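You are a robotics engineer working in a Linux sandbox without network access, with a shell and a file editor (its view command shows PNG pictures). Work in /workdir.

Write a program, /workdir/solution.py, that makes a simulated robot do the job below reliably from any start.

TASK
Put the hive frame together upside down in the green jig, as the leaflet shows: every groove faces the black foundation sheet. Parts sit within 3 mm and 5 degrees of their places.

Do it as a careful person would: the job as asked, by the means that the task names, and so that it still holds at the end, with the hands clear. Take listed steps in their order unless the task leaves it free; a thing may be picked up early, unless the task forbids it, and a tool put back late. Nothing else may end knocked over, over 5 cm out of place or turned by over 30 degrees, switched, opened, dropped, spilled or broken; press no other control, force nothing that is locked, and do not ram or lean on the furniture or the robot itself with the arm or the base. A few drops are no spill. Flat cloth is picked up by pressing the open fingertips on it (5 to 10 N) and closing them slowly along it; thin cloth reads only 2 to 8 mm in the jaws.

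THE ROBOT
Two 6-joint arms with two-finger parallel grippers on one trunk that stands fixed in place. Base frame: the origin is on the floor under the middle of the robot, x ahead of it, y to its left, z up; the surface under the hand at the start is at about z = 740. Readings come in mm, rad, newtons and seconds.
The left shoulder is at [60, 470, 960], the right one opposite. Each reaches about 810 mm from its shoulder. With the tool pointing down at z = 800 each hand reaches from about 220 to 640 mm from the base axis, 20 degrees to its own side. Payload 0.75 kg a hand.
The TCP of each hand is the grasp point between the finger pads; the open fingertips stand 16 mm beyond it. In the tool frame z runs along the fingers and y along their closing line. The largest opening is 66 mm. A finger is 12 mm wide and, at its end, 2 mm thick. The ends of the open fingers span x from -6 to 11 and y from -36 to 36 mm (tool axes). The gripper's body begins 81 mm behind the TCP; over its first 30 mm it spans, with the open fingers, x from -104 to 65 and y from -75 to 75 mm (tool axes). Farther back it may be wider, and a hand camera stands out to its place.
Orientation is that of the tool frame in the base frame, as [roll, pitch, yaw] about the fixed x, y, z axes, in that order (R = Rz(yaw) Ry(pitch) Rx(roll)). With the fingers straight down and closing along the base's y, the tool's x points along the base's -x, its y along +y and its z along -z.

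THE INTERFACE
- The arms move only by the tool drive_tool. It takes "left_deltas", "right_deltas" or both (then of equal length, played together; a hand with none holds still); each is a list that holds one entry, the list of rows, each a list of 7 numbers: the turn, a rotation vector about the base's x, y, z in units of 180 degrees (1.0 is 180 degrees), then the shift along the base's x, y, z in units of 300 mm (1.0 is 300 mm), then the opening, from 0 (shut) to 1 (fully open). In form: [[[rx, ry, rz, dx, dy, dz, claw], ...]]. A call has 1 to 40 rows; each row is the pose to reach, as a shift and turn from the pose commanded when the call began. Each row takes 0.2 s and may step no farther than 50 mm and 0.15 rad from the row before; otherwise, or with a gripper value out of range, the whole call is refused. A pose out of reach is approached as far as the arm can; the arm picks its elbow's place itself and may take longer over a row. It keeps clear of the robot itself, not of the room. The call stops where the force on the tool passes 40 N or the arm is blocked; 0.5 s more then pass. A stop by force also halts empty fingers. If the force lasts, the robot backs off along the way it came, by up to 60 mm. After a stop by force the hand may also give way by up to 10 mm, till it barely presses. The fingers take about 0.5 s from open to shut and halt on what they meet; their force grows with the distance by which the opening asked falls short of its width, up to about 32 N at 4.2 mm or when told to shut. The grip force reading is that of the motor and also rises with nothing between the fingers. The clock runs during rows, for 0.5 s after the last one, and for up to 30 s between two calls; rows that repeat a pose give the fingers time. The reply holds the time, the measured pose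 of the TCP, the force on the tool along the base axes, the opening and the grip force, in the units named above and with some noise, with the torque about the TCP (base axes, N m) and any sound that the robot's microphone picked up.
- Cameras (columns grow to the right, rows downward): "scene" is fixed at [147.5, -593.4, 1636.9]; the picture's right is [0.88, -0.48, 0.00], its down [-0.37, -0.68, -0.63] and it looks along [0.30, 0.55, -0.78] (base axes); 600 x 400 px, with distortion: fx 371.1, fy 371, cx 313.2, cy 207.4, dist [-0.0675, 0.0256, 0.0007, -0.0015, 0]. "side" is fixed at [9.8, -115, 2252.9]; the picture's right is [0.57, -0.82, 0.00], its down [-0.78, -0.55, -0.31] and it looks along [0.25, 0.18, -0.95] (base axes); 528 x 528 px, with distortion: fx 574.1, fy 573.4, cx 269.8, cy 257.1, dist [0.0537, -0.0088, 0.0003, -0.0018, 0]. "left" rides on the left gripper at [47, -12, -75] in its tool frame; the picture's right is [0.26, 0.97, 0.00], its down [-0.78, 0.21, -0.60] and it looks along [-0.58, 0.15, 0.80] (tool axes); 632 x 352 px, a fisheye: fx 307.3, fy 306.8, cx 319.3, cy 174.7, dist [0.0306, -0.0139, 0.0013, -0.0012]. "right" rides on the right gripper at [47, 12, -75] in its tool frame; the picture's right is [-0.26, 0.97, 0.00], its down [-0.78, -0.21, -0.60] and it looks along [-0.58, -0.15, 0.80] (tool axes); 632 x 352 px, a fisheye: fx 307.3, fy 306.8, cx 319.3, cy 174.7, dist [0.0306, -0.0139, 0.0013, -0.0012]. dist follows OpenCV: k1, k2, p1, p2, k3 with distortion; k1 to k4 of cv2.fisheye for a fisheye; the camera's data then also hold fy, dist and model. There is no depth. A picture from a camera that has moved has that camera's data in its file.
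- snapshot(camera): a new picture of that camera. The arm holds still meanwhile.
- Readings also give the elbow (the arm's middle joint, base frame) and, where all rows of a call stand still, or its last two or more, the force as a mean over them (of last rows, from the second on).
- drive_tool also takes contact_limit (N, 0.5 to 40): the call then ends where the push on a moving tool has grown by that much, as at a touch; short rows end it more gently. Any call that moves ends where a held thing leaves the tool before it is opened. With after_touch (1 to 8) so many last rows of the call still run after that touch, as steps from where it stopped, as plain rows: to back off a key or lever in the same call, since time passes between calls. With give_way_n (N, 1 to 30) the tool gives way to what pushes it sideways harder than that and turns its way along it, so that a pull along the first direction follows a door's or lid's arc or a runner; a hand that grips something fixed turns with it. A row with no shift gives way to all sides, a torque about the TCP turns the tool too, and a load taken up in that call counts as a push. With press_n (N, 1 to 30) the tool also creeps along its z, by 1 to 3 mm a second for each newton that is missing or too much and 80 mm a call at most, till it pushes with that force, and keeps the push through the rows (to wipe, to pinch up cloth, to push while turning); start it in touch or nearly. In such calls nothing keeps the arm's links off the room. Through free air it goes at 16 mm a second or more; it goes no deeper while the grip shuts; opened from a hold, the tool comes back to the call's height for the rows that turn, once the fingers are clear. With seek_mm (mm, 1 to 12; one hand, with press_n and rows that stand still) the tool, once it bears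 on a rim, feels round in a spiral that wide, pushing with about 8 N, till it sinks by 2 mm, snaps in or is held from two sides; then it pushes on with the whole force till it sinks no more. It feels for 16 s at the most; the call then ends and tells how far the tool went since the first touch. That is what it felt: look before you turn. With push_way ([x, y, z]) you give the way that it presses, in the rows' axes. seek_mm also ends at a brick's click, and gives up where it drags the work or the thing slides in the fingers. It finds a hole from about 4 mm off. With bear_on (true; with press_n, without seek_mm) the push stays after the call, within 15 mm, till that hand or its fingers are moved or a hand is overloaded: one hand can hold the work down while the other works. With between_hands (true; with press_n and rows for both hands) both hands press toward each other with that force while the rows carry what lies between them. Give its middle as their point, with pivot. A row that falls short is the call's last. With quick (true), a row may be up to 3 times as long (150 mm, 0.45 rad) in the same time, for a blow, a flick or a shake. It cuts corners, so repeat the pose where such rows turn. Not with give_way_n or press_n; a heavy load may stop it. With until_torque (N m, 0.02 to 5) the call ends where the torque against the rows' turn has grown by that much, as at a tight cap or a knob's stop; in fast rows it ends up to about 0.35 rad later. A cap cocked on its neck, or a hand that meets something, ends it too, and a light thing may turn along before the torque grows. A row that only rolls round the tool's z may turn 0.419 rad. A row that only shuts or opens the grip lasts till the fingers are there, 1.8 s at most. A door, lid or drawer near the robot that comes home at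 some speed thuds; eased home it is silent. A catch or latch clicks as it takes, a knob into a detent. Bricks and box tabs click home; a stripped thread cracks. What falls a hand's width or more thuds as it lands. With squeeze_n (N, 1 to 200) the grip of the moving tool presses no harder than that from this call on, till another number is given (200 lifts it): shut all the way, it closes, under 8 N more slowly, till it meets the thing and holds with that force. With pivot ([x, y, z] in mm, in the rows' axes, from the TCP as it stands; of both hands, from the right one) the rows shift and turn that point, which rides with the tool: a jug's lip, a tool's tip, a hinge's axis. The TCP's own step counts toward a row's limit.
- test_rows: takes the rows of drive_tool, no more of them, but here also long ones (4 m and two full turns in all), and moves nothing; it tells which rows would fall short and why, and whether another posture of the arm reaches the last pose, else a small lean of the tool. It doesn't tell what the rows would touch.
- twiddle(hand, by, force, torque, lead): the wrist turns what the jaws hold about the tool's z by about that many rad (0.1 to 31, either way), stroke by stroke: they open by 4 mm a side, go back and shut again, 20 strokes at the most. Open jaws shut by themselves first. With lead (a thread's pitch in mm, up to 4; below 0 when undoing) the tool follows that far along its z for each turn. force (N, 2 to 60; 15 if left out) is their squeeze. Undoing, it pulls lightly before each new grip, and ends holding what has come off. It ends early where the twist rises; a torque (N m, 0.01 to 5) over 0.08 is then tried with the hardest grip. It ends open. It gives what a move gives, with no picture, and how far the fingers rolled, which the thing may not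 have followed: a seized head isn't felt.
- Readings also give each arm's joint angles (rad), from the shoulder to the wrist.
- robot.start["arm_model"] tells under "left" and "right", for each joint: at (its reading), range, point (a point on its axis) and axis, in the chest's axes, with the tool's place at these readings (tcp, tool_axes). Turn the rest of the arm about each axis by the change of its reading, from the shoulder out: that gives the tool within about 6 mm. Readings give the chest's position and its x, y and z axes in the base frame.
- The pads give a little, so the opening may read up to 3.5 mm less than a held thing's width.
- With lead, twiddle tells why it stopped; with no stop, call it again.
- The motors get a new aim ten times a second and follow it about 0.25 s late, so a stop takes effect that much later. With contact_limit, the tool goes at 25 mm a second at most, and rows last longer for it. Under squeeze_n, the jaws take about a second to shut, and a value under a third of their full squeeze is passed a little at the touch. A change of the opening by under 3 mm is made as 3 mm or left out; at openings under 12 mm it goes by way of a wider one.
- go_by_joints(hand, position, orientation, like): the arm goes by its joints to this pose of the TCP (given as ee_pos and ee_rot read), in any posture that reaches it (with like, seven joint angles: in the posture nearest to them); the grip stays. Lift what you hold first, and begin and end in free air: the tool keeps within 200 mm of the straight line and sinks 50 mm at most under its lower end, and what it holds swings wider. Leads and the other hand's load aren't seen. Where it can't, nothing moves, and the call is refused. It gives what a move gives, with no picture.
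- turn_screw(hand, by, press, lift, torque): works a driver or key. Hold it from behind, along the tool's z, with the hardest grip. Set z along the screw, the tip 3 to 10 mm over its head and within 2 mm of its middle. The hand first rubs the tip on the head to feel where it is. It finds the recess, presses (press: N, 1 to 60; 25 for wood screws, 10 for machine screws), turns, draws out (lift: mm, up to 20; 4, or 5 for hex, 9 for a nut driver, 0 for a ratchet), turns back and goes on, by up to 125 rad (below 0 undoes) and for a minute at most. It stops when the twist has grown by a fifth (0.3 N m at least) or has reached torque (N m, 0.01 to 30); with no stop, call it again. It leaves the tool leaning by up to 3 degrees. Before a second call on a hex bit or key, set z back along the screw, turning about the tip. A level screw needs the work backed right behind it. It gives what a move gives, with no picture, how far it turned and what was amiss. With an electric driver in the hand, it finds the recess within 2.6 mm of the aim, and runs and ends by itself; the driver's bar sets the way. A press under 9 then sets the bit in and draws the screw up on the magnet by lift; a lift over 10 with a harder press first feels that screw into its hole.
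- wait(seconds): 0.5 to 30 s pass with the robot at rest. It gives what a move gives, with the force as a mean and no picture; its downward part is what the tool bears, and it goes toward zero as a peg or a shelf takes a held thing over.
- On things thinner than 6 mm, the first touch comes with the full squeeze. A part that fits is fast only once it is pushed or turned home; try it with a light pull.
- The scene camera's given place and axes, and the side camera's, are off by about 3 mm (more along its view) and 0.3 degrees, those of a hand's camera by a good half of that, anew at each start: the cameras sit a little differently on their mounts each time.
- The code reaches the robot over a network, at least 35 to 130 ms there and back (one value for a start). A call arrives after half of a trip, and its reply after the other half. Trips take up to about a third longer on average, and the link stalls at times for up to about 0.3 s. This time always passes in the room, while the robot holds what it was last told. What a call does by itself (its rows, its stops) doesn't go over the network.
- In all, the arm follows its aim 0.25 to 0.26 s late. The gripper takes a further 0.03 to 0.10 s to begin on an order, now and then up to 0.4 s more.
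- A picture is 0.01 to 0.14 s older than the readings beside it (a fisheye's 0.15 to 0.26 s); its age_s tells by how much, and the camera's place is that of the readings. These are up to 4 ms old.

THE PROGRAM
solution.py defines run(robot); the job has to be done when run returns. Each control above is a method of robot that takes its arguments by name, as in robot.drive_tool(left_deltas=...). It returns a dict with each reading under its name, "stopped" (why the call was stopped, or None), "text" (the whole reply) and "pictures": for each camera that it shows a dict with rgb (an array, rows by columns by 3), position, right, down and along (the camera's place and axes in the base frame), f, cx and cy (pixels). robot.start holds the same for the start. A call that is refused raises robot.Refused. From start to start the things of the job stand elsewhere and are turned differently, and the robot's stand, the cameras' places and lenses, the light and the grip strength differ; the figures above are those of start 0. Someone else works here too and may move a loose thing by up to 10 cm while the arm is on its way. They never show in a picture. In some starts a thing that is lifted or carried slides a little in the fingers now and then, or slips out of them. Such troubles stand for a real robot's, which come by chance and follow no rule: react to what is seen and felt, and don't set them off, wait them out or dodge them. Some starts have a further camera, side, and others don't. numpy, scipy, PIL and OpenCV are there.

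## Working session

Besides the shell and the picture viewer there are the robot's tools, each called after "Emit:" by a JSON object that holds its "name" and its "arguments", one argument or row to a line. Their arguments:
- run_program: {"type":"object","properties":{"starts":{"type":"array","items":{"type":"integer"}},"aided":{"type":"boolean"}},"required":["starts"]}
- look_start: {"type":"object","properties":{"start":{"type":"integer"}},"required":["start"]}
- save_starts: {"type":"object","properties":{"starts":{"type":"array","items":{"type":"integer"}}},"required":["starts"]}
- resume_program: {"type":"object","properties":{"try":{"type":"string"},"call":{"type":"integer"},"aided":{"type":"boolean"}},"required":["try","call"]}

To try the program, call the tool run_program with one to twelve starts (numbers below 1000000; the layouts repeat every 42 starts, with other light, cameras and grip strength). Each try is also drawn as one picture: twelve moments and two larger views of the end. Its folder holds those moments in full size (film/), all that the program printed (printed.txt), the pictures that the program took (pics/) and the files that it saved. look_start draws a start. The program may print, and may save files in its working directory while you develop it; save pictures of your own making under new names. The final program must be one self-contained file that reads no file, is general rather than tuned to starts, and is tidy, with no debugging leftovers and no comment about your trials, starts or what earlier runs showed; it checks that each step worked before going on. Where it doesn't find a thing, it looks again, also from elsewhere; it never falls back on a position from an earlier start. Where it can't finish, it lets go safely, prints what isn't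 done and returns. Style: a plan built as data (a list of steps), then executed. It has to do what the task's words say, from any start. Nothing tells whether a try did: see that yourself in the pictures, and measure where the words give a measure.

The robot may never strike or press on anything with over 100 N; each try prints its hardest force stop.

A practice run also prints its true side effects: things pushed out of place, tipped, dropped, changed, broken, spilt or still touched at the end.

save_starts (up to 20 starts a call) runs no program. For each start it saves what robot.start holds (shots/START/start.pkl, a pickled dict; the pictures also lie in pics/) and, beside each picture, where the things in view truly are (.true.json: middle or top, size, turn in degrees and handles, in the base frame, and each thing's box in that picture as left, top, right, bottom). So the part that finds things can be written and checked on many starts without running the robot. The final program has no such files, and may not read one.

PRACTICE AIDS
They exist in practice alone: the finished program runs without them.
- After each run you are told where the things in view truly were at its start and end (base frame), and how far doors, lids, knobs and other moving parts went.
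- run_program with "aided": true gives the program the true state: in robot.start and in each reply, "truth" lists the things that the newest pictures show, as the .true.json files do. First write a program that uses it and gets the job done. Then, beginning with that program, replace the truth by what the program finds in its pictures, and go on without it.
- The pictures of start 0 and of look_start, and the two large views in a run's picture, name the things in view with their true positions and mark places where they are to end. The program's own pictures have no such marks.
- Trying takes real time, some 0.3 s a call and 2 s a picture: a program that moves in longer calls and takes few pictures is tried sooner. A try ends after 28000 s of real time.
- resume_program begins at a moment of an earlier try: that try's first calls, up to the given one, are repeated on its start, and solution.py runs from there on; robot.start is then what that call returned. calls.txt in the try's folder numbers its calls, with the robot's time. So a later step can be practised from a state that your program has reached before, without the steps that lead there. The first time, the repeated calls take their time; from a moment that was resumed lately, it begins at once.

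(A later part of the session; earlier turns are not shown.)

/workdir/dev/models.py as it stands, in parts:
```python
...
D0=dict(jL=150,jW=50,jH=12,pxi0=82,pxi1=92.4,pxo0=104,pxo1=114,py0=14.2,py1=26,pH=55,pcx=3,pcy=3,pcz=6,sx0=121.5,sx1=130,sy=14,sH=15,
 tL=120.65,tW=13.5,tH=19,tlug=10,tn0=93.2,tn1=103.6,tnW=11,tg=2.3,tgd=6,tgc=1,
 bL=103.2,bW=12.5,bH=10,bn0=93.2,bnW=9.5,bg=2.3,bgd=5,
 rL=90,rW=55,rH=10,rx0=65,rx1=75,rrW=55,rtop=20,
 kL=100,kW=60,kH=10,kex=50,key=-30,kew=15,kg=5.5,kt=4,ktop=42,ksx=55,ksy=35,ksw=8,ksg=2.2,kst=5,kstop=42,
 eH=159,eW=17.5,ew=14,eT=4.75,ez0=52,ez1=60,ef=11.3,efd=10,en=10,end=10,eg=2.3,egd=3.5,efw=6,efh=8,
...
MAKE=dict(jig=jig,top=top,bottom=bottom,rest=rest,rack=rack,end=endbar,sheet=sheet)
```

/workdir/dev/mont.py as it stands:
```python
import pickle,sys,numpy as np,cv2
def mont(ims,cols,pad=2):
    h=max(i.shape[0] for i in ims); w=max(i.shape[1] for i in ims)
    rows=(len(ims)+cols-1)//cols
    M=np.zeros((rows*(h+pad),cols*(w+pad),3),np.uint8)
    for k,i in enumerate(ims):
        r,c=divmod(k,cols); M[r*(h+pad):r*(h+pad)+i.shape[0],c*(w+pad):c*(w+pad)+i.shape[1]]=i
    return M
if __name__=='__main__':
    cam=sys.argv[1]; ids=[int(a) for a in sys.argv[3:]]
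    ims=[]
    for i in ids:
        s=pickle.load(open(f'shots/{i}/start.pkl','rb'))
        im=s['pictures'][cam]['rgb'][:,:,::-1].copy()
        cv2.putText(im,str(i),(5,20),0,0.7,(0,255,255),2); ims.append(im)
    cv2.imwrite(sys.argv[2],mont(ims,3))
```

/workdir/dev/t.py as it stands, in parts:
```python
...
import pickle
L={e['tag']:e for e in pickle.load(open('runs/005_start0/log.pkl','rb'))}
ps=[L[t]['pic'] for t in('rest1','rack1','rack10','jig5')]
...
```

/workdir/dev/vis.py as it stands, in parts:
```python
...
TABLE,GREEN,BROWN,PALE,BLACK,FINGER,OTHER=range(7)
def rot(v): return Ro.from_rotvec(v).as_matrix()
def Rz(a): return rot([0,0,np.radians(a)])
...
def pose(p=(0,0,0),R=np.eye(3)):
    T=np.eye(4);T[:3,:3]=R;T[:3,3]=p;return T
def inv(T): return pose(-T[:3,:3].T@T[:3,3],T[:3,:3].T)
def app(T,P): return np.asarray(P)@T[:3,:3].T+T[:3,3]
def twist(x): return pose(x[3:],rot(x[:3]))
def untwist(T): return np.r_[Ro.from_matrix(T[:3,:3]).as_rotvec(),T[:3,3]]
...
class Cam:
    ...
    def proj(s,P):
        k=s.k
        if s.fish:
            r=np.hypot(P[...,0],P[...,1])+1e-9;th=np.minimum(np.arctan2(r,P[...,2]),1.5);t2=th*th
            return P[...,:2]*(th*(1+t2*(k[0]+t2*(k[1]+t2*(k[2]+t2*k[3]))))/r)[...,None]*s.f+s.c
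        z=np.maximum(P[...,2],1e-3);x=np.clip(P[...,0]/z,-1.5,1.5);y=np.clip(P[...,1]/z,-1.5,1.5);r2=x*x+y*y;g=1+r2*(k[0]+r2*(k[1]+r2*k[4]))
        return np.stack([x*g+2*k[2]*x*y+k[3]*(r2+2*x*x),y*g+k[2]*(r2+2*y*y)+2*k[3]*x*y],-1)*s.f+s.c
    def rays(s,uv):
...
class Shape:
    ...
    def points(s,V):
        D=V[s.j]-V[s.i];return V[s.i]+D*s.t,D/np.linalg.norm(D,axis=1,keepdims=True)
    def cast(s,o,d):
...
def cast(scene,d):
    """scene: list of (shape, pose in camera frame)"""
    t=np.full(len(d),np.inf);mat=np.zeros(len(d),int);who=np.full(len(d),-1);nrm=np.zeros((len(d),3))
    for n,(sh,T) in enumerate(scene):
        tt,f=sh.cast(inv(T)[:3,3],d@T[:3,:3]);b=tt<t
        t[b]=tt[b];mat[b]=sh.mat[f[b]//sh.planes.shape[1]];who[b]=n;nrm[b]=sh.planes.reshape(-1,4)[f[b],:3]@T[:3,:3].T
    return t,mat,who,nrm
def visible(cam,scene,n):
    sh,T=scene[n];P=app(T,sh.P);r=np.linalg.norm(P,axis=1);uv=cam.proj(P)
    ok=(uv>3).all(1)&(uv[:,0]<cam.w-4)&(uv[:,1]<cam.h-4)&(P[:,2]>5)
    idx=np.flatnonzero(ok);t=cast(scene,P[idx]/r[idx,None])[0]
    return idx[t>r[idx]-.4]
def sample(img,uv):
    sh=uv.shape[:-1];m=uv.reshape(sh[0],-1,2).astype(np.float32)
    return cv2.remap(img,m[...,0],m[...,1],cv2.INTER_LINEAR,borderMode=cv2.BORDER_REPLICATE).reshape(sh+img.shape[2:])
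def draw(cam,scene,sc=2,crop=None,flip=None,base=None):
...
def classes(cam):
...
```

View /workdir/view/a.png

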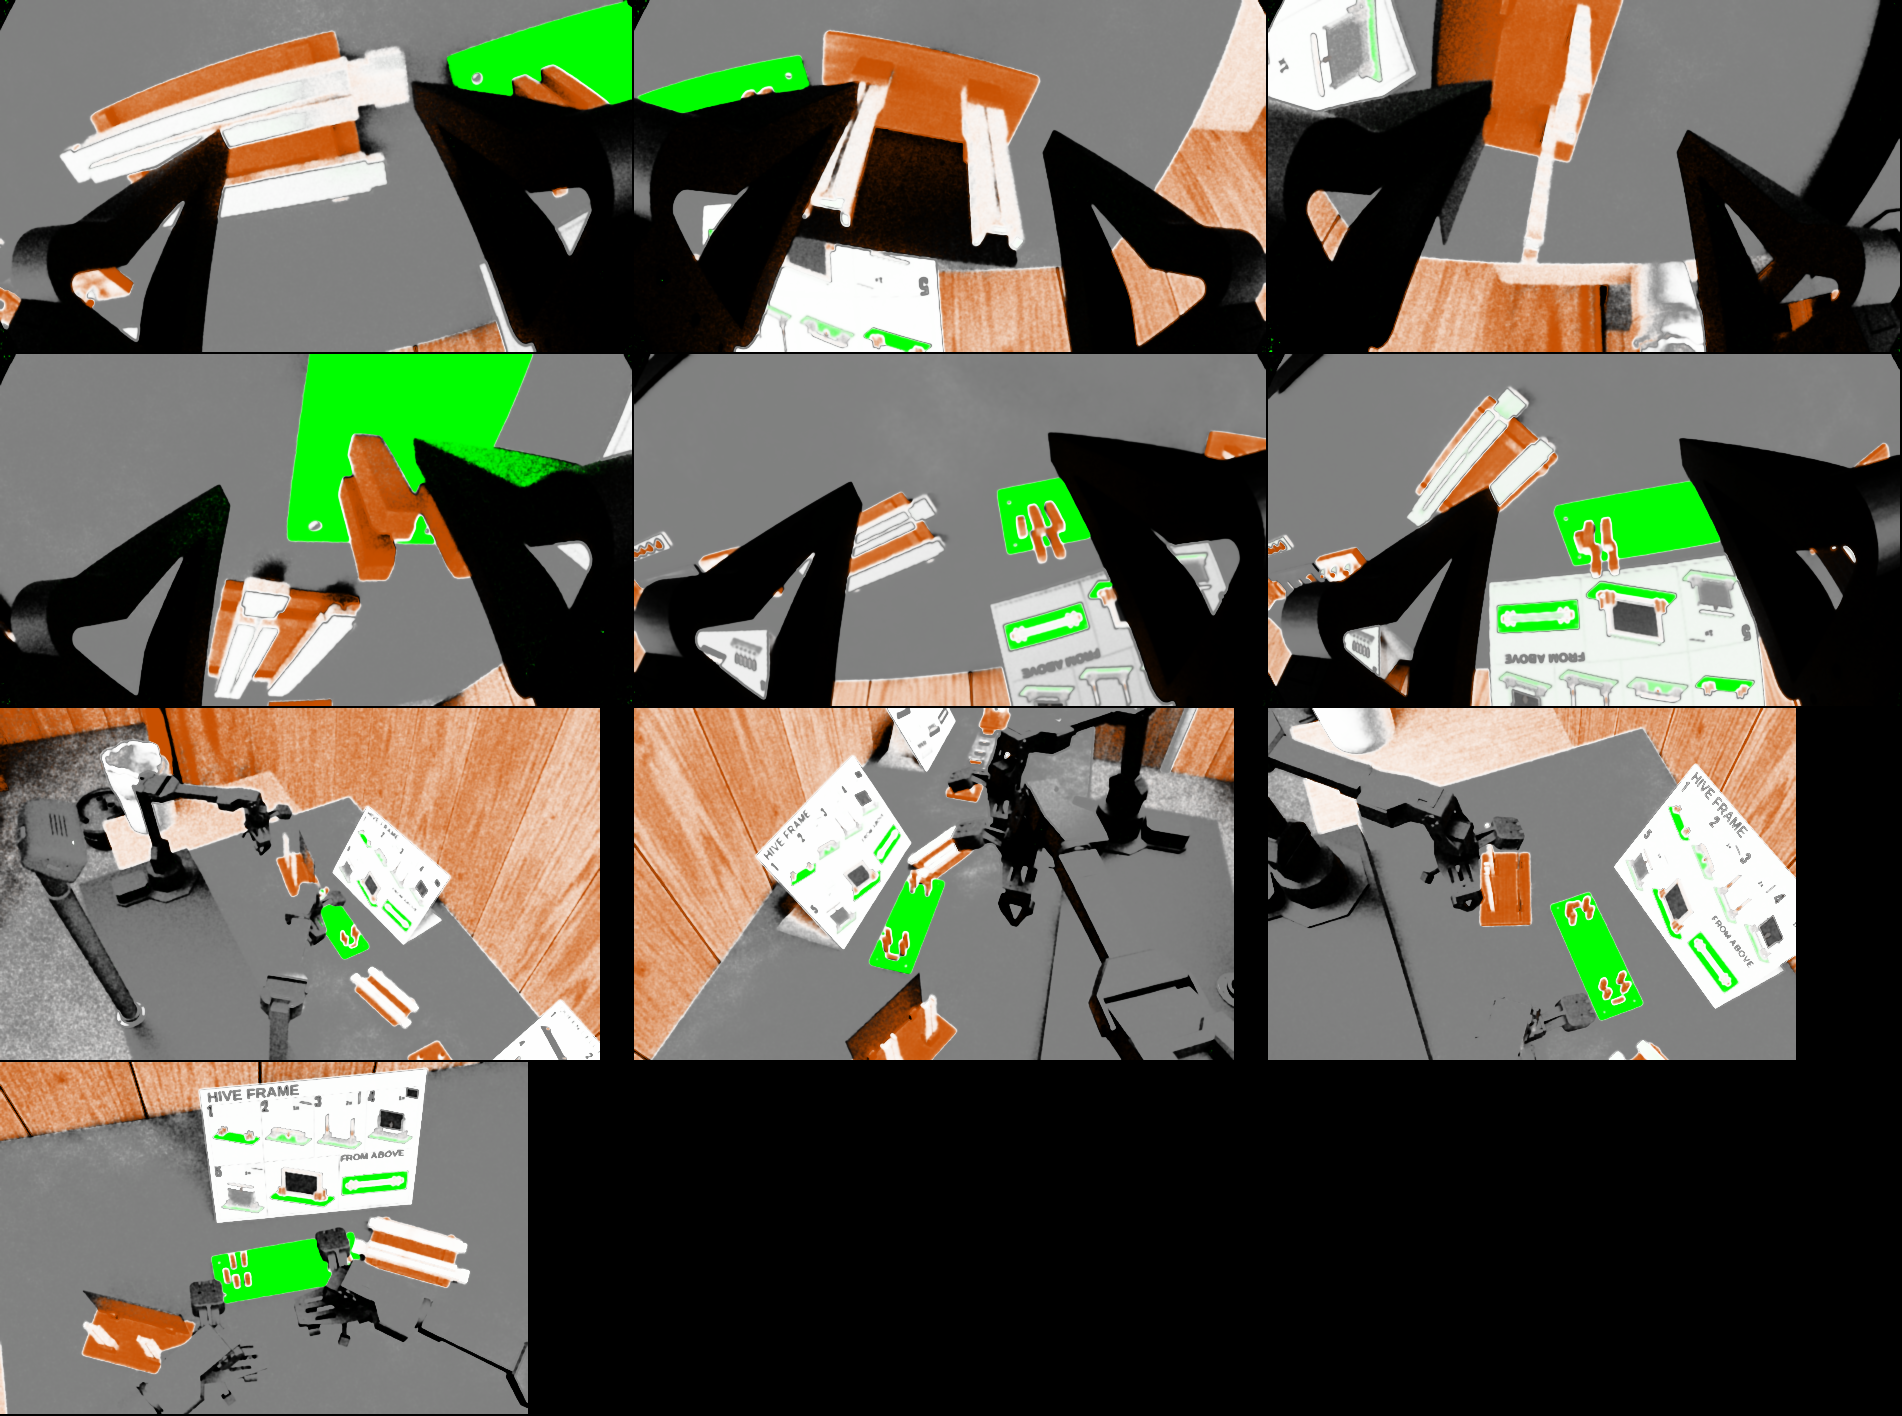

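```bash
cd /workdir; cat >> dev/vis.py <<'E'
def prep(cam):
    classes(cam);cam.img=cv2.GaussianBlur(cam.rgb.astype(np.float32),(0,0),.6)
    cam.c4=np.ascontiguousarray(cam.cls[...,1:]);cam.free=np.ones((cam.h,cam.w),np.float32)
def cls_at(cam,uv):
    c=sample(cam.c4,uv);return np.concatenate([1-c.sum(-1,keepdims=True),c],-1)
def edges(cam,scene,n):
    sh,T=scene[n];idx=visible(cam,scene,n)
    P=app(T,sh.P[idx]);uv=cam.proj(P);d=cam.proj(P+.5*sh.D[idx]@T[:3,:3].T)-uv;ln=np.linalg.norm(d,axis=1)
    d/=ln[:,None]+1e-9;nr=d[:,::-1]*[1,-1]
    side=[cast(scene,cam.rays(uv+s*nr)) for s in(-1.2,1.2)]
    m0,m1=side[0][1],side[1][1];same=(m0==m1)&((side[0][3]*side[1][3]).sum(1)>.9)
    ok=(ln>.08)&~same&(m0!=FINGER)&(m1!=FINGER)
    if len(uv): ok&=sample(cam.free,uv[:,None])[:,0]>.99
    return dict(idx=idx[ok],uv=uv[ok],nr=nr[ok],m0=m0[ok],m1=m1[ok],len=ln[ok]*2)
def search(cam,e,reach,creases=False):
    N=len(e['uv'])
    if not N: return np.zeros(0),np.zeros(0)
    s=np.arange(-reach-3,reach+3.01,.5);uv=e['uv'][:,None]+s[:,None]*e['nr'][:,None];tg=e['nr'][:,None,::-1]*[1,-1]
    prof=sum(sample(cam.img,uv+k*tg) for k in(-1,0,1))/3;c=cls_at(cam,uv);r=np.arange(N)
    g=np.linalg.norm(prof[:,2:]-prof[:,:-2],axis=-1);g=np.pad(g,((0,0),(1,1)))
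    p0,p1=c[r,:,e['m0']]*(e['m0']>0)[:,None],c[r,:,e['m1']]*(e['m1']>0)[:,None];q=p0-p1
    pol=np.zeros_like(g);pol[:,6:-6]=(q[:,:-12]+q[:,2:-10]-q[:,10:-2]-q[:,12:])/2/np.maximum((e['m0']>0)*1+(e['m1']>0),1)[:,None]
    cre=e['m0']==e['m1']
    pol[cre,6:-6]=np.minimum(p0[cre,2:-10],p0[cre,10:-2])*(.6 if creases else 0)
    free=sample(cam.free,uv)>.99
    peak=np.zeros(g.shape,bool);peak[:,1:-1]=(g[:,1:-1]>=g[:,:-2])&(g[:,1:-1]>g[:,2:])
    sc=peak*free*np.clip(pol,0,1)*g/(g+10)*np.exp(-.5*(s/reach)**2)
    k=np.clip(sc.argmax(1),2,len(s)-3);a,b,d=g[r,k-2],g[r,k],g[r,k+2]
    off=s[k]+np.clip(.5*(a-d)/np.minimum(a-2*b+d,-1e-3),-.5,.5)
    w=sc[r,k];w[(w<.15)|(b<4)]=0
    return off,w
def shift_search(cam,es,reach):
    uv=np.vstack([e['uv'] for e in es]);nr=np.vstack([e['nr'] for e in es]);m0=np.hstack([e['m0'] for e in es]);m1=np.hstack([e['m1'] for e in es])
    k=np.flatnonzero(m0!=m1);k=k[::max(1,len(k)//400)];uv,nr,m0,m1=uv[k],nr[k],m0[k],m1[k]
    C=cv2.GaussianBlur(cam.cls*cam.free[...,None],(0,0),2);C[...,0]=0;pad=reach+8;C=np.pad(C,((pad,pad),(pad,pad),(0,0)))
    acc=np.zeros((2*reach+1,)*2,np.float32)
    for s in(-1,1):
        for (u,v),a,b in zip(np.round(uv+s*3*nr).astype(int)+8,m0,m1):
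            W=C[v:v+2*reach+1,u:u+2*reach+1];acc+=s*(W[...,b]-W[...,a])
    v,u=np.unravel_index(acc.argmax(),acc.shape);return np.array([u-reach,v-reach]),acc.max()/len(uv)
E
cat > dev/mkmask.py <<'E'
import sys;sys.path.insert(0,'dev')
from vis import *
import pickle
L=pickle.load(open('runs/005_start0/log.pkl','rb'));M={}
for c in('left','right'):
    mx=np.percentile(np.array([e['pic']['rgb'].max(-1) for e in L if e['cam']==c]),85,axis=0)
    m=(mx<100).astype(np.uint8);m=cv2.morphologyEx(m,cv2.MORPH_CLOSE,np.ones((41,41),np.uint8));M[c]=1-cv2.dilate(m,np.ones((9,9),np.uint8)).astype(np.float32)
pickle.dump(M,open('dev/mask0.pkl','wb'))
E
python3 dev/mkmask.py
cat > dev/bundle.py <<'E'
import sys;sys.path.insert(0,'dev')
from models import *
from mont import mont
import pickle,os
def jac(cam,P,nr):
    uv=cam.proj(P);return np.stack([((cam.proj(P+d)-uv)*nr).sum(1) for d in np.eye(3)*.01],1)*100
def bundle(views,objs,D,free,sched,objsig,camsig=(.05,8)):
    """views: list of dict(cam,T,use); objs: name->[kind,T]"""
    names=list(objs);nv=len(views);no=len(names);nd=len(free);Dp=dict(D);O0={n:objs[n][1].copy() for n in names}
    for reach,cre,dofree in sched:
        S={k:Shape(MAKE[k](D)) for k in set(o[0] for o in objs.values())}
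        dP={k:{} for k in S}
        if dofree:
          for k in S:
            for j,f in enumerate(free):
                V=np.vstack([v for _,v in MAKE[k]({**D,f:D[f]+.01})]);d=(S[k].points(V)[0]-S[k].P)*100
                if np.abs(d).max()>1e-6: dP[k][j]=d
        N=6*nv+6*no+nd+1;H=np.zeros((N,N));g=np.zeros(N);allr=[]
        for vi,v in enumerate(views):
            cam=v['cam'];Ti=inv(v['T']);use=[n for n in names if n in v.get('use',names)];scene=[(S[objs[n][0]],Ti@objs[n][1]) for n in use];v['scene']=scene;v['n']=0
            for si,n in enumerate(use):
                e=edges(cam,scene,si);off,w=search(cam,e,reach,cre)
                if not len(off): continue
                off=off-0
                sh,T=scene[si];Po=sh.P[e['idx']];P=app(T,Po);G=jac(cam,P,e['nr']);Go=G@T[:3,:3]
                lum=np.array([1,1,1,2,0,0,0]);sgn=np.sign(lum[e['m0']]-lum[e['m1']])*((e['m0']==PALE)|(e['m1']==PALE))
                off=off-sgn*D['bias']
                w=w/(1+(off/(reach/4))**2)**2*np.minimum(e['len']*2.5/3,1)/max(.5,reach/4)**2;v['n']+=(w>0).sum()
                J=np.zeros((len(off),N));J[:,6*vi:6*vi+6]=-np.hstack([np.cross(P,G),G]);oi=6*nv+6*names.index(n);J[:,oi:oi+6]=np.hstack([np.cross(Po,Go),Go])
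                for j,d in dP[objs[n][0]].items(): J[:,6*nv+6*no+j]=(Go*d[e['idx']]).sum(1)
                J[:,-1]=sgn*dofree
                H+=J.T@(J*w[:,None]);g+=J.T@(w*off);allr.append(off[w>0])
            lam=np.repeat([1/camsig[0]**2,1/camsig[1]**2],3);sl=slice(6*vi,6*vi+6);H[sl,sl]+=np.diag(lam);g[sl]-=lam*untwist(inv(cam.T)@v['T'])
        for k,n in enumerate(names):
            lam=1/np.array(objsig[n])**2;sl=slice(6*nv+6*k,6*nv+6*k+6);H[sl,sl]+=np.diag(lam);g[sl]-=lam*untwist(inv(O0[n])@objs[n][1])
        for j,f in enumerate(free): H[6*nv+6*no+j,6*nv+6*no+j]+=1/3**2;g[6*nv+6*no+j]-=(D[f]-Dp[f])/3**2
        H[-1,-1]+=1
        x=np.linalg.solve(H,g)
        for vi,v in enumerate(views): v['T']=v['T']@twist(x[6*vi:6*vi+6])
        for k,n in enumerate(names): objs[n][1]=objs[n][1]@twist(x[6*nv+6*k:6*nv+6*k+6])
        for j,f in enumerate(free): D[f]+=np.clip(x[6*nv+6*no+j],-1.5,1.5)
        for f in('tgc','pcx','pcy','sc'): D[f]=max(D[f],.3)
        D['bias']+=x[-1]
        r=np.hstack(allr);print(reach,'med',np.median(np.abs(r)).round(2),len(r),flush=True)
    sd=np.sqrt(np.diag(np.linalg.inv(H)))
    print(' '.join(f'{f}={D[f]:.2f}({sd[6*nv+6*no+j]:.2f})' for j,f in enumerate(free)),'bias',D['bias'])
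def coarse(v,objs,D,S):
    cam=v['cam'];best=None
    for roll in(-4,-2,0,2,4):
        T=v['T']@pose(R=Rz(roll));scene=[(S[k],inv(T)@To) for n,(k,To) in objs.items() if n in v.get('use',objs)]
        es=[edges(cam,scene,i) for i in range(len(scene))];sh,sc=shift_search(cam,es,40)
        c=np.vstack([e['uv'] for e in es]).mean(0);a,b=cam.rays(np.array([c+sh,c]))
        if best is None or sc>best[0]: best=(sc,T@pose(R=rot(np.cross(a,b))),roll,sh)
    v['T']=best[1];return best
if __name__=='__main__':
    L=pickle.load(open('runs/005_start0/log.pkl','rb'));M=pickle.load(open('dev/mask0.pkl','rb'));D=dict(D0,bias=0)
    P=lambda p,y: pose(p,Rz(y))
    objs=dict(jig=['jig',P((540,-22,752),-90)],top=['top',P((455,-320,760),-102)],bottom=['bottom',P((513,-332,760),-102)],rest=['rest',P((484,-326,740),-102)],rack=['rack',P((555,243,740),-106)],
      e1=['end',P((540,299,750),-106)],e2=['end',P((512,203,750),-106)],sheet=['sheet',P((588,233,750),-106)])
    S={k:Shape(MAKE[k](D)) for k in MAKE};views=[]
    for e in L[1:]:
        cam=Cam(e['pic']);prep(cam);cam.free=M[e['cam']];v=dict(cam=cam,T=cam.T.copy(),tag=e['tag'],e=e);b=coarse(v,objs,D,S);print(e['tag'],b[0].round(2),b[2:]);views.append(v)
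    sig_={n:[1e-4,1e-4,.005,.3,.3,.01] for n in objs};sig_['jig']=[1e-4,1e-4,.01,10,10,.01]
    for n in('e1','e2','sheet'): sig_[n]=[.02,.01,.01,.5,.5,.1]
    bundle(views,objs,D,[],[(12,0,0)]*2+[(8,0,0)]*2,sig_)
    pickle.dump((views,objs,D,sig_),open('dev/b0.pkl','wb'))
    cv2.imwrite('view/a.png',mont([draw(v['cam'],v['scene'],1.5) for v in views if v['tag'] in('rest1','jig2','jig3','jig4','rack1','rack11')],2))
E
time python3 dev/bundle.py
```

```text
rest0 0.69 (-2, array([-1, -9]))
rest1 0.66 (0, array([-4, -6]))
rest2 0.72 (-2, array([-4, -7]))
rest3 0.69 (0, array([-4, -4]))
rest4 0.77 (-2, array([2, 1]))
rest5 0.77 (-2, array([0, 0]))
rest6 0.73 (0, array([1, 5]))
rest7 0.77 (0, array([-7, -2]))
jig0 0.66 (0, array([-3, -5]))
jig1 0.79 (0, array([-5, -5]))
jig2 0.79 (0, array([-4, -5]))
jig3 0.67 (0, array([-14,   2]))
jig4 0.72 (0, array([-7,  0]))
jig5 0.67 (0, array([-6,  1]))
jig6 0.8 (0, array([3, 2]))
jig7 0.79 (0, array([4, 1]))
rack0 0.75 (0, array([-9, -8]))
rack1 0.78 (2, array([-2, -9]))
rack2 0.63 (2, array([10, -6]))
rack3 0.58 (2, array([15, -8]))
rack4 0.57 (2, array([18, -4]))
rack5 0.61 (2, array([20, -2]))
rack6 0.77 (2, array([-7, -9]))
rack7 0.68 (0, array([-8, -6]))
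rack8 0.7 (0, array([-4, -9]))
rack9 0.73 (0, array([-8, -7]))
rack10 0.83 (-2, array([ 4, -9]))
rack11 0.61 (0, array([-6, 11]))
12 med 1.29 19776
12 med 0.49 20051
8 med 0.42 19937
8 med 0.39 19868
 bias 0.0
real	0m18.262s
user	0m19.997s
sys	0m1.119s
```

View /workdir/view/a.png

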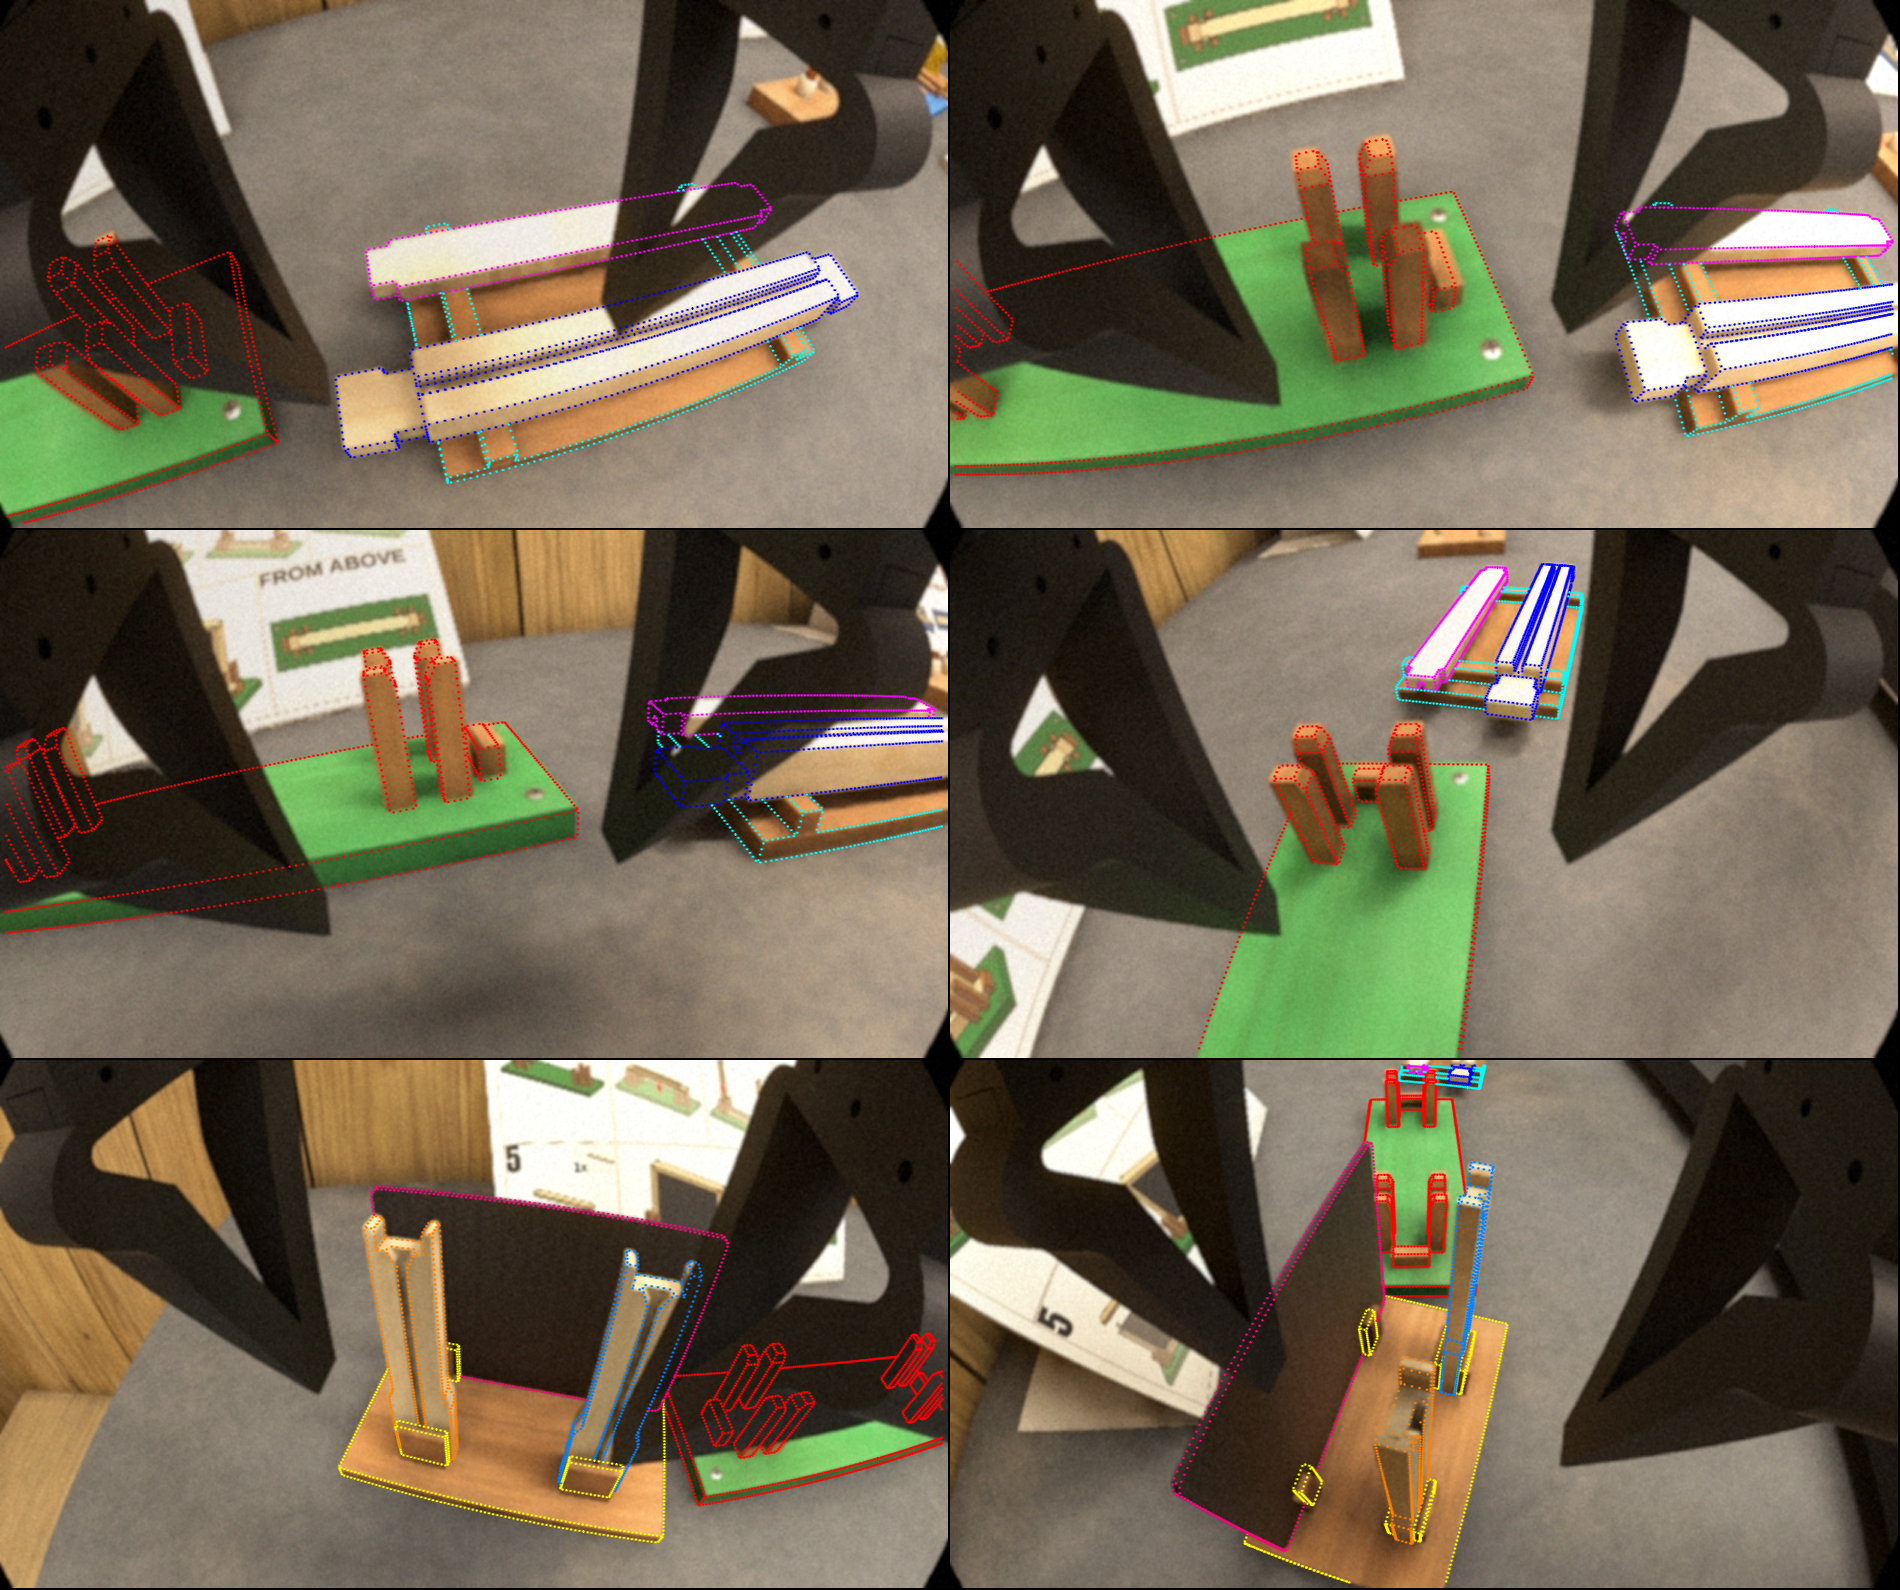

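```bash
cd /workdir; cat > dev/b1.py <<'E'
import sys;sys.path.insert(0,'dev')
from bundle import *
views,objs,D,sig_=pickle.load(open('dev/b0.pkl','rb'))
D.update(rx0=67,rx1=77,rrW=50,ktop=42)
fixed='tL eH rL kL kW rW sL sHh sT jH rtop kH kex key ksy'.split()
free=[f for f in D0 if f not in fixed]
bundle(views,objs,D,free,[(6,0,1)]*3+[(4,1,1)]*3+[(2,1,1)]*5,sig_)
pickle.dump((views,objs,D,sig_),open('dev/b1.pkl','wb'))
for n,(k,T) in objs.items(): print(n,T[:3,3].round(2),Ro.from_matrix(T[:3,:3]).as_euler('xyz',degrees=True).round(2))
for v in views:
    r=v['e']['read'];h=v['e']['cam'];Tt=pose(r[h+'_ee_pos'],Ro.from_euler('xyz',r[h+'_ee_rot']).as_matrix());M=inv(Tt)@v['cam'].T;Tr=v['T']@inv(M)
    print(v['tag'],v['n'],(Tr[:3,3]-Tt[:3,3]).round(1),np.degrees(untwist(Tr@inv(Tt))[:3]).round(2),np.round(r[h+'_joint angles'],2),M[:3,3].round(1))
E
time python3 dev/b1.py
```

```text
6 med 0.38 19769
6 med 0.28 19448
6 med 0.26 19362
4 med 0.38 30640
4 med 0.33 30266
4 med 0.32 30096
2 med 0.29 28506
2 med 0.28 28440
2 med 0.27 28336
2 med 0.27 28338
2 med 0.27 28324
jL=150.12(0.10) jW=50.08(0.04) pxi0=80.25(0.09) pxi1=92.24(0.09) pxo0=103.40(0.10) pxo1=115.30(0.10) py0=14.63(0.03) py1=27.83(0.03) pH=55.55(0.07) pcx=2.80(0.07) pcy=1.51(0.07) pcz=6.66(0.25) sx0=123.37(0.12) sx1=132.78(0.12) sy=14.48(0.09) sH=15.67(0.08) tW=13.57(0.02) tH=18.25(0.09) tlug=9.62(0.08) tn0=92.47(0.10) tn1=103.40(0.12) tnW=10.64(0.06) tg=2.69(0.07) tgd=8.49(0.16) tgc=0.30(0.09) bL=103.09(0.09) bW=12.63(0.03) bH=9.10(0.08) bn0=92.21(0.13) bnW=9.39(0.08) bg=2.85(0.55) bgd=4.67(2.61) rH=8.72(0.08) rx0=67.46(0.20) rx1=76.05(0.10) rrW=48.61(0.17) kew=15.05(0.11) kg=4.31(0.44) kt=4.20(0.45) ktop=40.03(0.15) ksx=56.74(0.21) ksw=5.52(0.21) ksg=3.54(0.30) kst=5.81(0.28) kstop=41.14(0.49) eW=17.63(0.05) ew=14.22(0.03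) eT=4.91(0.03) ez0=58.35(0.70) ez1=65.99(1.07) ef=11.30(3.00) efd=10.00(3.00) en=9.91(0.07) end=9.51(0.10) eg=2.12(0.06) egd=3.13(0.12) efw=5.41(0.25) efh=6.19(0.86) sc=3.87(0.18) bias 0.32680694719500275
jig [540.14 -20.53 752.01] [ -0.  -0. -90.]
top [ 454.78 -319.76  760.  ] [   0.     -0.   -101.94]
bottom [ 513.18 -332.24  760.  ] [   0.    -0.  -101.9]
rest [ 484.11 -326.11  740.  ] [  -0.     -0.   -101.96]
rack [554.96 242.85 740.  ] [   0.      0.   -106.41]
e1 [539.9  299.7  750.11] [  -0.16    0.18 -106.35]
e2 [511.55 203.23 750.03] [  -0.17    0.13 -105.76]
sheet [588.59 232.8  749.78] [ 5.0000e-02  1.5000e-01 -1.0636e+02]
rest0 1116 [ 2.3  3.4 -0.7] [-1.36 -1.53  0.73] [0.4  0.23 0.   1.8  0.   1.1  0.61] [ 47.1  12.5 -76. ]
rest1 919 [ 1.4  3.1 -1.2] [-0.97 -1.71  0.88] [0.52 0.51 0.   1.58 0.   1.05 0.72] [ 47.2  12.4 -75.8]
rest2 640 [ 1.4  1.2 -0.6] [-1.07 -1.46  1.19] [0.2  0.3  0.   1.97 0.01 0.89 0.4 ] [ 46.9  12.3 -75.9]
rest3 863 [ 0.7  2.7 -1.4] [-1.09 -1.71  0.86] [0.46 0.64 0.   1.44 0.   1.06 0.67] [ 47.   12.7 -75.9]
rest4 1242 [ 0.5  3.7 -1.3] [-1.02 -1.42  0.95] [ 0.36  0.4   0.    1.72  0.02  1.05 -1.01] [ 47.4  12.3 -76.2]
rest5 1041 [-0.2  3.6 -0.9] [-0.87 -1.37  0.98] [ 0.46  0.54  0.    1.61  0.02  1.02 -0.91] [ 47.4  12.  -76. ]
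rest6 860 [-0.3  3.1 -1.6] [-1.17 -1.62  0.66] [ 0.39  0.69  0.    1.35  0.02  1.13 -0.98] [ 47.2  12.1 -76. ]
rest7 398 [ 0.7  0.6 -1.2] [-1.07 -1.63  1.17] [ 0.38  0.39  0.    1.73 -0.02  1.04  2.16] [ 47.2  12.6 -76.1]
jig0 1911 [ 1.6  5.6 -1.5] [-0.28 -1.55 -0.21] [0.87 1.07 0.   0.24 0.   1.83 0.87] [ 46.9  12.1 -76.1]
jig1 1421 [ 1.5  4.  -2.3] [-0.77 -1.77  0.55] [0.7  0.75 0.   1.13 0.   1.28 0.71] [ 47.   12.2 -76. ]
jig2 1285 [ 1.1  3.4 -2.1] [-0.73 -1.69  0.6 ] [0.68 0.81 0.   1.08 0.   1.26 0.68] [ 46.9  12.5 -76.1]
jig3 654 [-1.2  8.4  0.7] [-0.08 -0.23  1.24] [ 0.87  0.62  0.    1.67 -0.55  0.65  1.27] [ 46.8  12.1 -76. ]
jig4 1405 [ 1.6  3.7 -1. ] [-0.64 -1.97  0.52] [ 0.82  1.2   0.    0.26 -0.15  1.67  1.97] [ 46.7  12.6 -76.2]
jig5 1197 [ 0.9  3.5 -1.3] [-0.66 -1.63  0.82] [ 0.75  0.93  0.    0.92 -0.15  1.29  1.97] [ 46.5  12.2 -76. ]
jig6 768 [-0.6  3.  -3.4] [-0.37 -1.84  0.12] [ 0.66  0.96  0.    0.67  0.14  1.58 -1.32] [ 47.2  12.5 -76.2]
jig7 537 [ 0.1  4.2 -2.1] [-0.17 -1.9  -0.08] [ 0.7   1.2   0.    0.25  0.14  1.76 -1.25] [ 47.4  12.6 -75. ]
rack0 1085 [ 1.9 -1.2  1.2] [ 2.62 -1.89  0.69] [ 0.47  0.32  0.    1.35 -0.01  1.48  0.19] [ 47.5 -13.4 -75.2]
rack1 993 [ 2.8 -2.3  1.7] [ 2.07 -1.64 -0.26] [ 0.48  0.21  0.    1.74 -0.05  1.04  0.23] [ 47.8 -13.1 -75.6]
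rack2 1025 [ 2.2 -6.9  3.4] [ 1.22 -0.58 -1.3 ] [ 0.39  0.12  0.    2.19 -0.2   0.34  0.27] [ 47.5 -13.3 -75.7]
rack3 1247 [ 1.3 -9.   3.5] [ 0.68 -1.22 -1.27] [ 0.69  0.16  0.    2.11 -0.52  0.44  0.83] [ 47.6 -13.4 -75.5]
rack4 554 [ 0.7 -9.   1.8] [ 0.58 -0.62 -1.69] [ 0.39  0.28  0.    2.25 -0.69  0.11  0.78] [ 47.5 -13.  -75.8]
rack5 640 [ -0.5 -10.9   2.4] [ 0.31 -1.1  -1.88] [ 0.68  0.34  0.    2.16 -0.92  0.27  1.25] [ 47.6 -13.  -75.7]
rack6 742 [ 3.1 -1.1  0.7] [ 2.44 -1.84  0.24] [ 0.48  0.24  0.    1.59 -0.01  1.32  0.2 ] [ 47.5 -13.  -75.1]
rack7 1039 [ 1.9 -1.2  0.8] [ 2.85 -1.3   0.41] [ 0.35  0.46  0.    1.3  -0.01  1.38  0.07] [ 47.6 -12.8 -75.3]
rack8 1204 [ 2.4 -2.6  0. ] [ 2.46 -1.89  0.5 ] [ 0.55  0.53  0.    1.2  -0.01  1.42  0.26] [ 47.7 -13.2 -75. ]
rack9 1105 [ 1.  -2.1 -0.3] [ 2.74 -1.79  0.98] [ 0.44  0.71  0.    0.83 -0.01  1.61  0.16] [ 47.6 -13.  -75.1]
rack10 585 [ 0.4 -0.4 -0.7] [ 2.59 -2.03  0.81] [ 0.55  0.67  0.    0.95 -0.01  1.58  1.84] [ 47.8 -12.2 -75.6]
rack11 1848 [ 0.5 -2.6 -0.8] [ 2.71 -1.38  0.59] [ 0.32  0.56  0.    1.12  0.01  1.48 -1.53] [ 46.4 -13.1 -75.2]
real	0m18.837s
user	0m26.667s
sys	0m0.959s
```

```bash
cd /workdir; cat > dev/kin.py <<'E'
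from vis import *
class Chain:
    def __init__(s,start,hand):
        m=start['arm_model'][hand];J=[0,1,3,4,5,6]
        s.chest=pose(start['chest position'],np.array(start['chest axes']).T)
        s.at=np.array(m['at'])[J];s.lim=np.array(m['range'])[J];s.pt=np.array(m['point'])[J];s.ax=np.array(m['axis'])[J];s.ax/=np.linalg.norm(s.ax,axis=1,keepdims=True)
        U,_,V=np.linalg.svd(np.array(m['tool_axes']).T);s.tool=pose(m['tcp'],U@V)
    def fk(s,q,full=False):
        T=s.chest.copy();A=[];P=[]
        for a,p,d in zip(s.ax,s.pt,np.asarray(q)-s.at):
            A.append(T[:3,:3]@a);P.append(app(T,p));R=rot(a*d);T=T@pose(p-R@p,R)
        T=T@s.tool
        return (T,np.array(A),np.array(P)) if full else T
    def jac(s,q):
        T,A,P=s.fk(q,True);return T,np.vstack([A.T,np.cross(A,T[:3,3]-P).T])
    def ik(s,Tt,q):
        q=np.array(q,float)
        for _ in range(30):
            T,J=s.jac(q);e=np.r_[Ro.from_matrix(Tt[:3,:3]@T[:3,:3].T).as_rotvec(),Tt[:3,3]-T[:3,3]];W=np.array([200]*3+[1]*3)
            J=J*W[:,None];q+=np.clip(np.linalg.solve(J.T@J+np.eye(6)*.1,J.T@(e*W)),-.3,.3)
        return q
def joints(r,h): return np.array(r[h+'_joint angles'])[[0,1,3,4,5,6]]
def readpose(r,h): return pose(r[h+'_ee_pos'],Ro.from_euler('xyz',r[h+'_ee_rot']).as_matrix())
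E
cat > dev/k1.py <<'E'
import sys;sys.path.insert(0,'dev')
from bundle import *
from kin import *
np.set_printoptions(precision=2,suppress=True,linewidth=160)
views,objs,D,sig_=pickle.load(open('dev/b1.pkl','rb'))
st=pickle.load(open('shots/0/start.pkl','rb'))
for h in('right','left'):
    ch=Chain(st,h);rows=[];ys=[]
    print(h,'zero pose');T,A,P=ch.fk(np.zeros(6),True);print(T,A,P,sep='\n')
    for v in views:
        if v['e']['cam']!=h: continue
        r=v['e']['read'];q=joints(r,h);Tt=readpose(r,h);T,J=ch.jac(q);_,A,P=ch.fk(q,True)
        M=inv(Tt)@v['cam'].T;Tr=v['T']@inv(M)
        y=np.r_[untwist(Tr@inv(Tt))[:3],Tr[:3,3]-Tt[:3,3]]
        B=np.zeros((6,6));B[:3,:3]=Tt[:3,:3];B[3:,3:]=Tt[:3,:3]
        com=Tt[:3,3]-100*Tt[:3,2];tau=np.cross(com-P,[0,0,-1.])
        tau=(tau*A).sum(1)/300
        rows.append((J,B,J*tau));ys.append(y)
    W=np.array([1/.002]*3+[1/.5]*3)
    for name,mk,pr in(('joint',lambda J,B,G:J,[.05]*6),('joint+tool',lambda J,B,G:np.hstack([J,B]),[.05]*6+[.005]*3+[2]*3),('joint+TOOL',lambda J,B,G:np.hstack([J,B]),[.05]*6+[.05]*3+[10]*3),('joint+TOOL+grav',lambda J,B,G:np.hstack([J,B,G]),[.05]*6+[.05]*3+[10]*3+[.02]*6)):
        X=np.vstack([mk(*r)*W[:,None] for r in rows]);Y=np.hstack([y*W for y in ys]);x=np.linalg.solve(X.T@X+np.diag(1/np.array(pr)**2),X.T@Y)
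        res=((Y-X@x).reshape(-1,6)/W);print(name,'x',x*np.where(np.array(pr)<1,57.3,1),'rms',res.std(0)*([57.3]*3+[1]*3))
E
python3 dev/k1.py
```

```text
right zero pose
[[   1.     -0.     -0.    119.45]
 [   0.      1.     -0.   -469.88]
 [   0.      0.      1.   1759.72]
 [   0.      0.      0.      1.  ]]
[[ 0.  0.  1.]
 [ 0.  1.  0.]
 [ 0.  1. -0.]
 [ 0. -0.  1.]
 [-0.  1. -0.]
 [ 0. -0.  1.]]
[[  60.   -469.9   911.9 ]
 [  60.   -469.9   960.  ]
 [ 119.53 -469.88 1259.95]
 [ 119.46 -469.9  1460.05]
 [ 119.54 -469.93 1559.99]
 [ 119.59 -469.91 1664.71]]
joint x [ 0.83 -0.04  0.38 -1.63 -1.28  0.68] rms [0.25 0.27 0.18 0.96 1.01 0.47]
joint+tool x [ 0.78 -0.05  0.62 -1.55 -1.49  0.61  0.17 -0.09  0.   -0.95  0.9  -1.02] rms [0.18 0.29 0.18 0.54 0.73 0.45]
joint+TOOL x [ 0.78 -0.04  0.62 -1.55 -1.5   0.47  0.17 -0.09  0.15 -0.96  0.91 -1.09] rms [0.18 0.29 0.18 0.55 0.73 0.44]
joint+TOOL+grav x [ 0.79 -0.48  0.91 -1.56 -1.4   0.38  0.16 -0.09  0.24 -1.01  0.96 -0.31  0.    0.21 -0.34  1.07  1.83  0.  ] rms [0.19 0.27 0.16 0.52 0.74 0.36]
left zero pose
[[   1.      0.     -0.    119.44]
 [  -0.      1.     -0.    470.14]
 [   0.      0.      1.   1759.66]
 [   0.      0.      0.      1.  ]]
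[[ 0.  0. -1.]
 [ 0.  1.  0.]
 [ 0.  1.  0.]
 [ 0.  0. -1.]
 [-0.  1.  0.]
 [ 0.  0. -1.]]
[[  60.    470.1   912.  ]
 [  60.    470.1   960.  ]
 [ 119.54  470.12 1259.98]
 [ 119.54  470.12 1459.98]
 [ 119.54  470.05 1559.98]
 [ 119.56  470.11 1664.72]]
joint x [ 1.34  0.31 -0.62 -3.12  0.03  2.3 ] rms [0.12 0.15 0.08 0.58 0.73 0.79]
joint+tool x [ 1.32  0.08 -0.33 -3.05 -0.07  2.25 -0.12 -0.01 -0.02 -1.18 -0.16  0.6 ] rms [0.1  0.15 0.07 0.42 0.53 0.71]
joint+TOOL x [ 1.32  0.08 -0.32 -3.05 -0.07  1.25 -0.12 -0.   -1.01 -1.2  -0.16  0.63] rms [0.1  0.15 0.07 0.42 0.53 0.71]
joint+TOOL+grav x [ 1.35 -0.74  0.31 -3.09 -0.03  1.2  -0.08  0.05 -1.1  -1.17 -0.24  1.71  0.    0.45 -0.66  0.1   1.69  0.01] rms [0.09 0.12 0.07 0.42 0.57 0.44]
```

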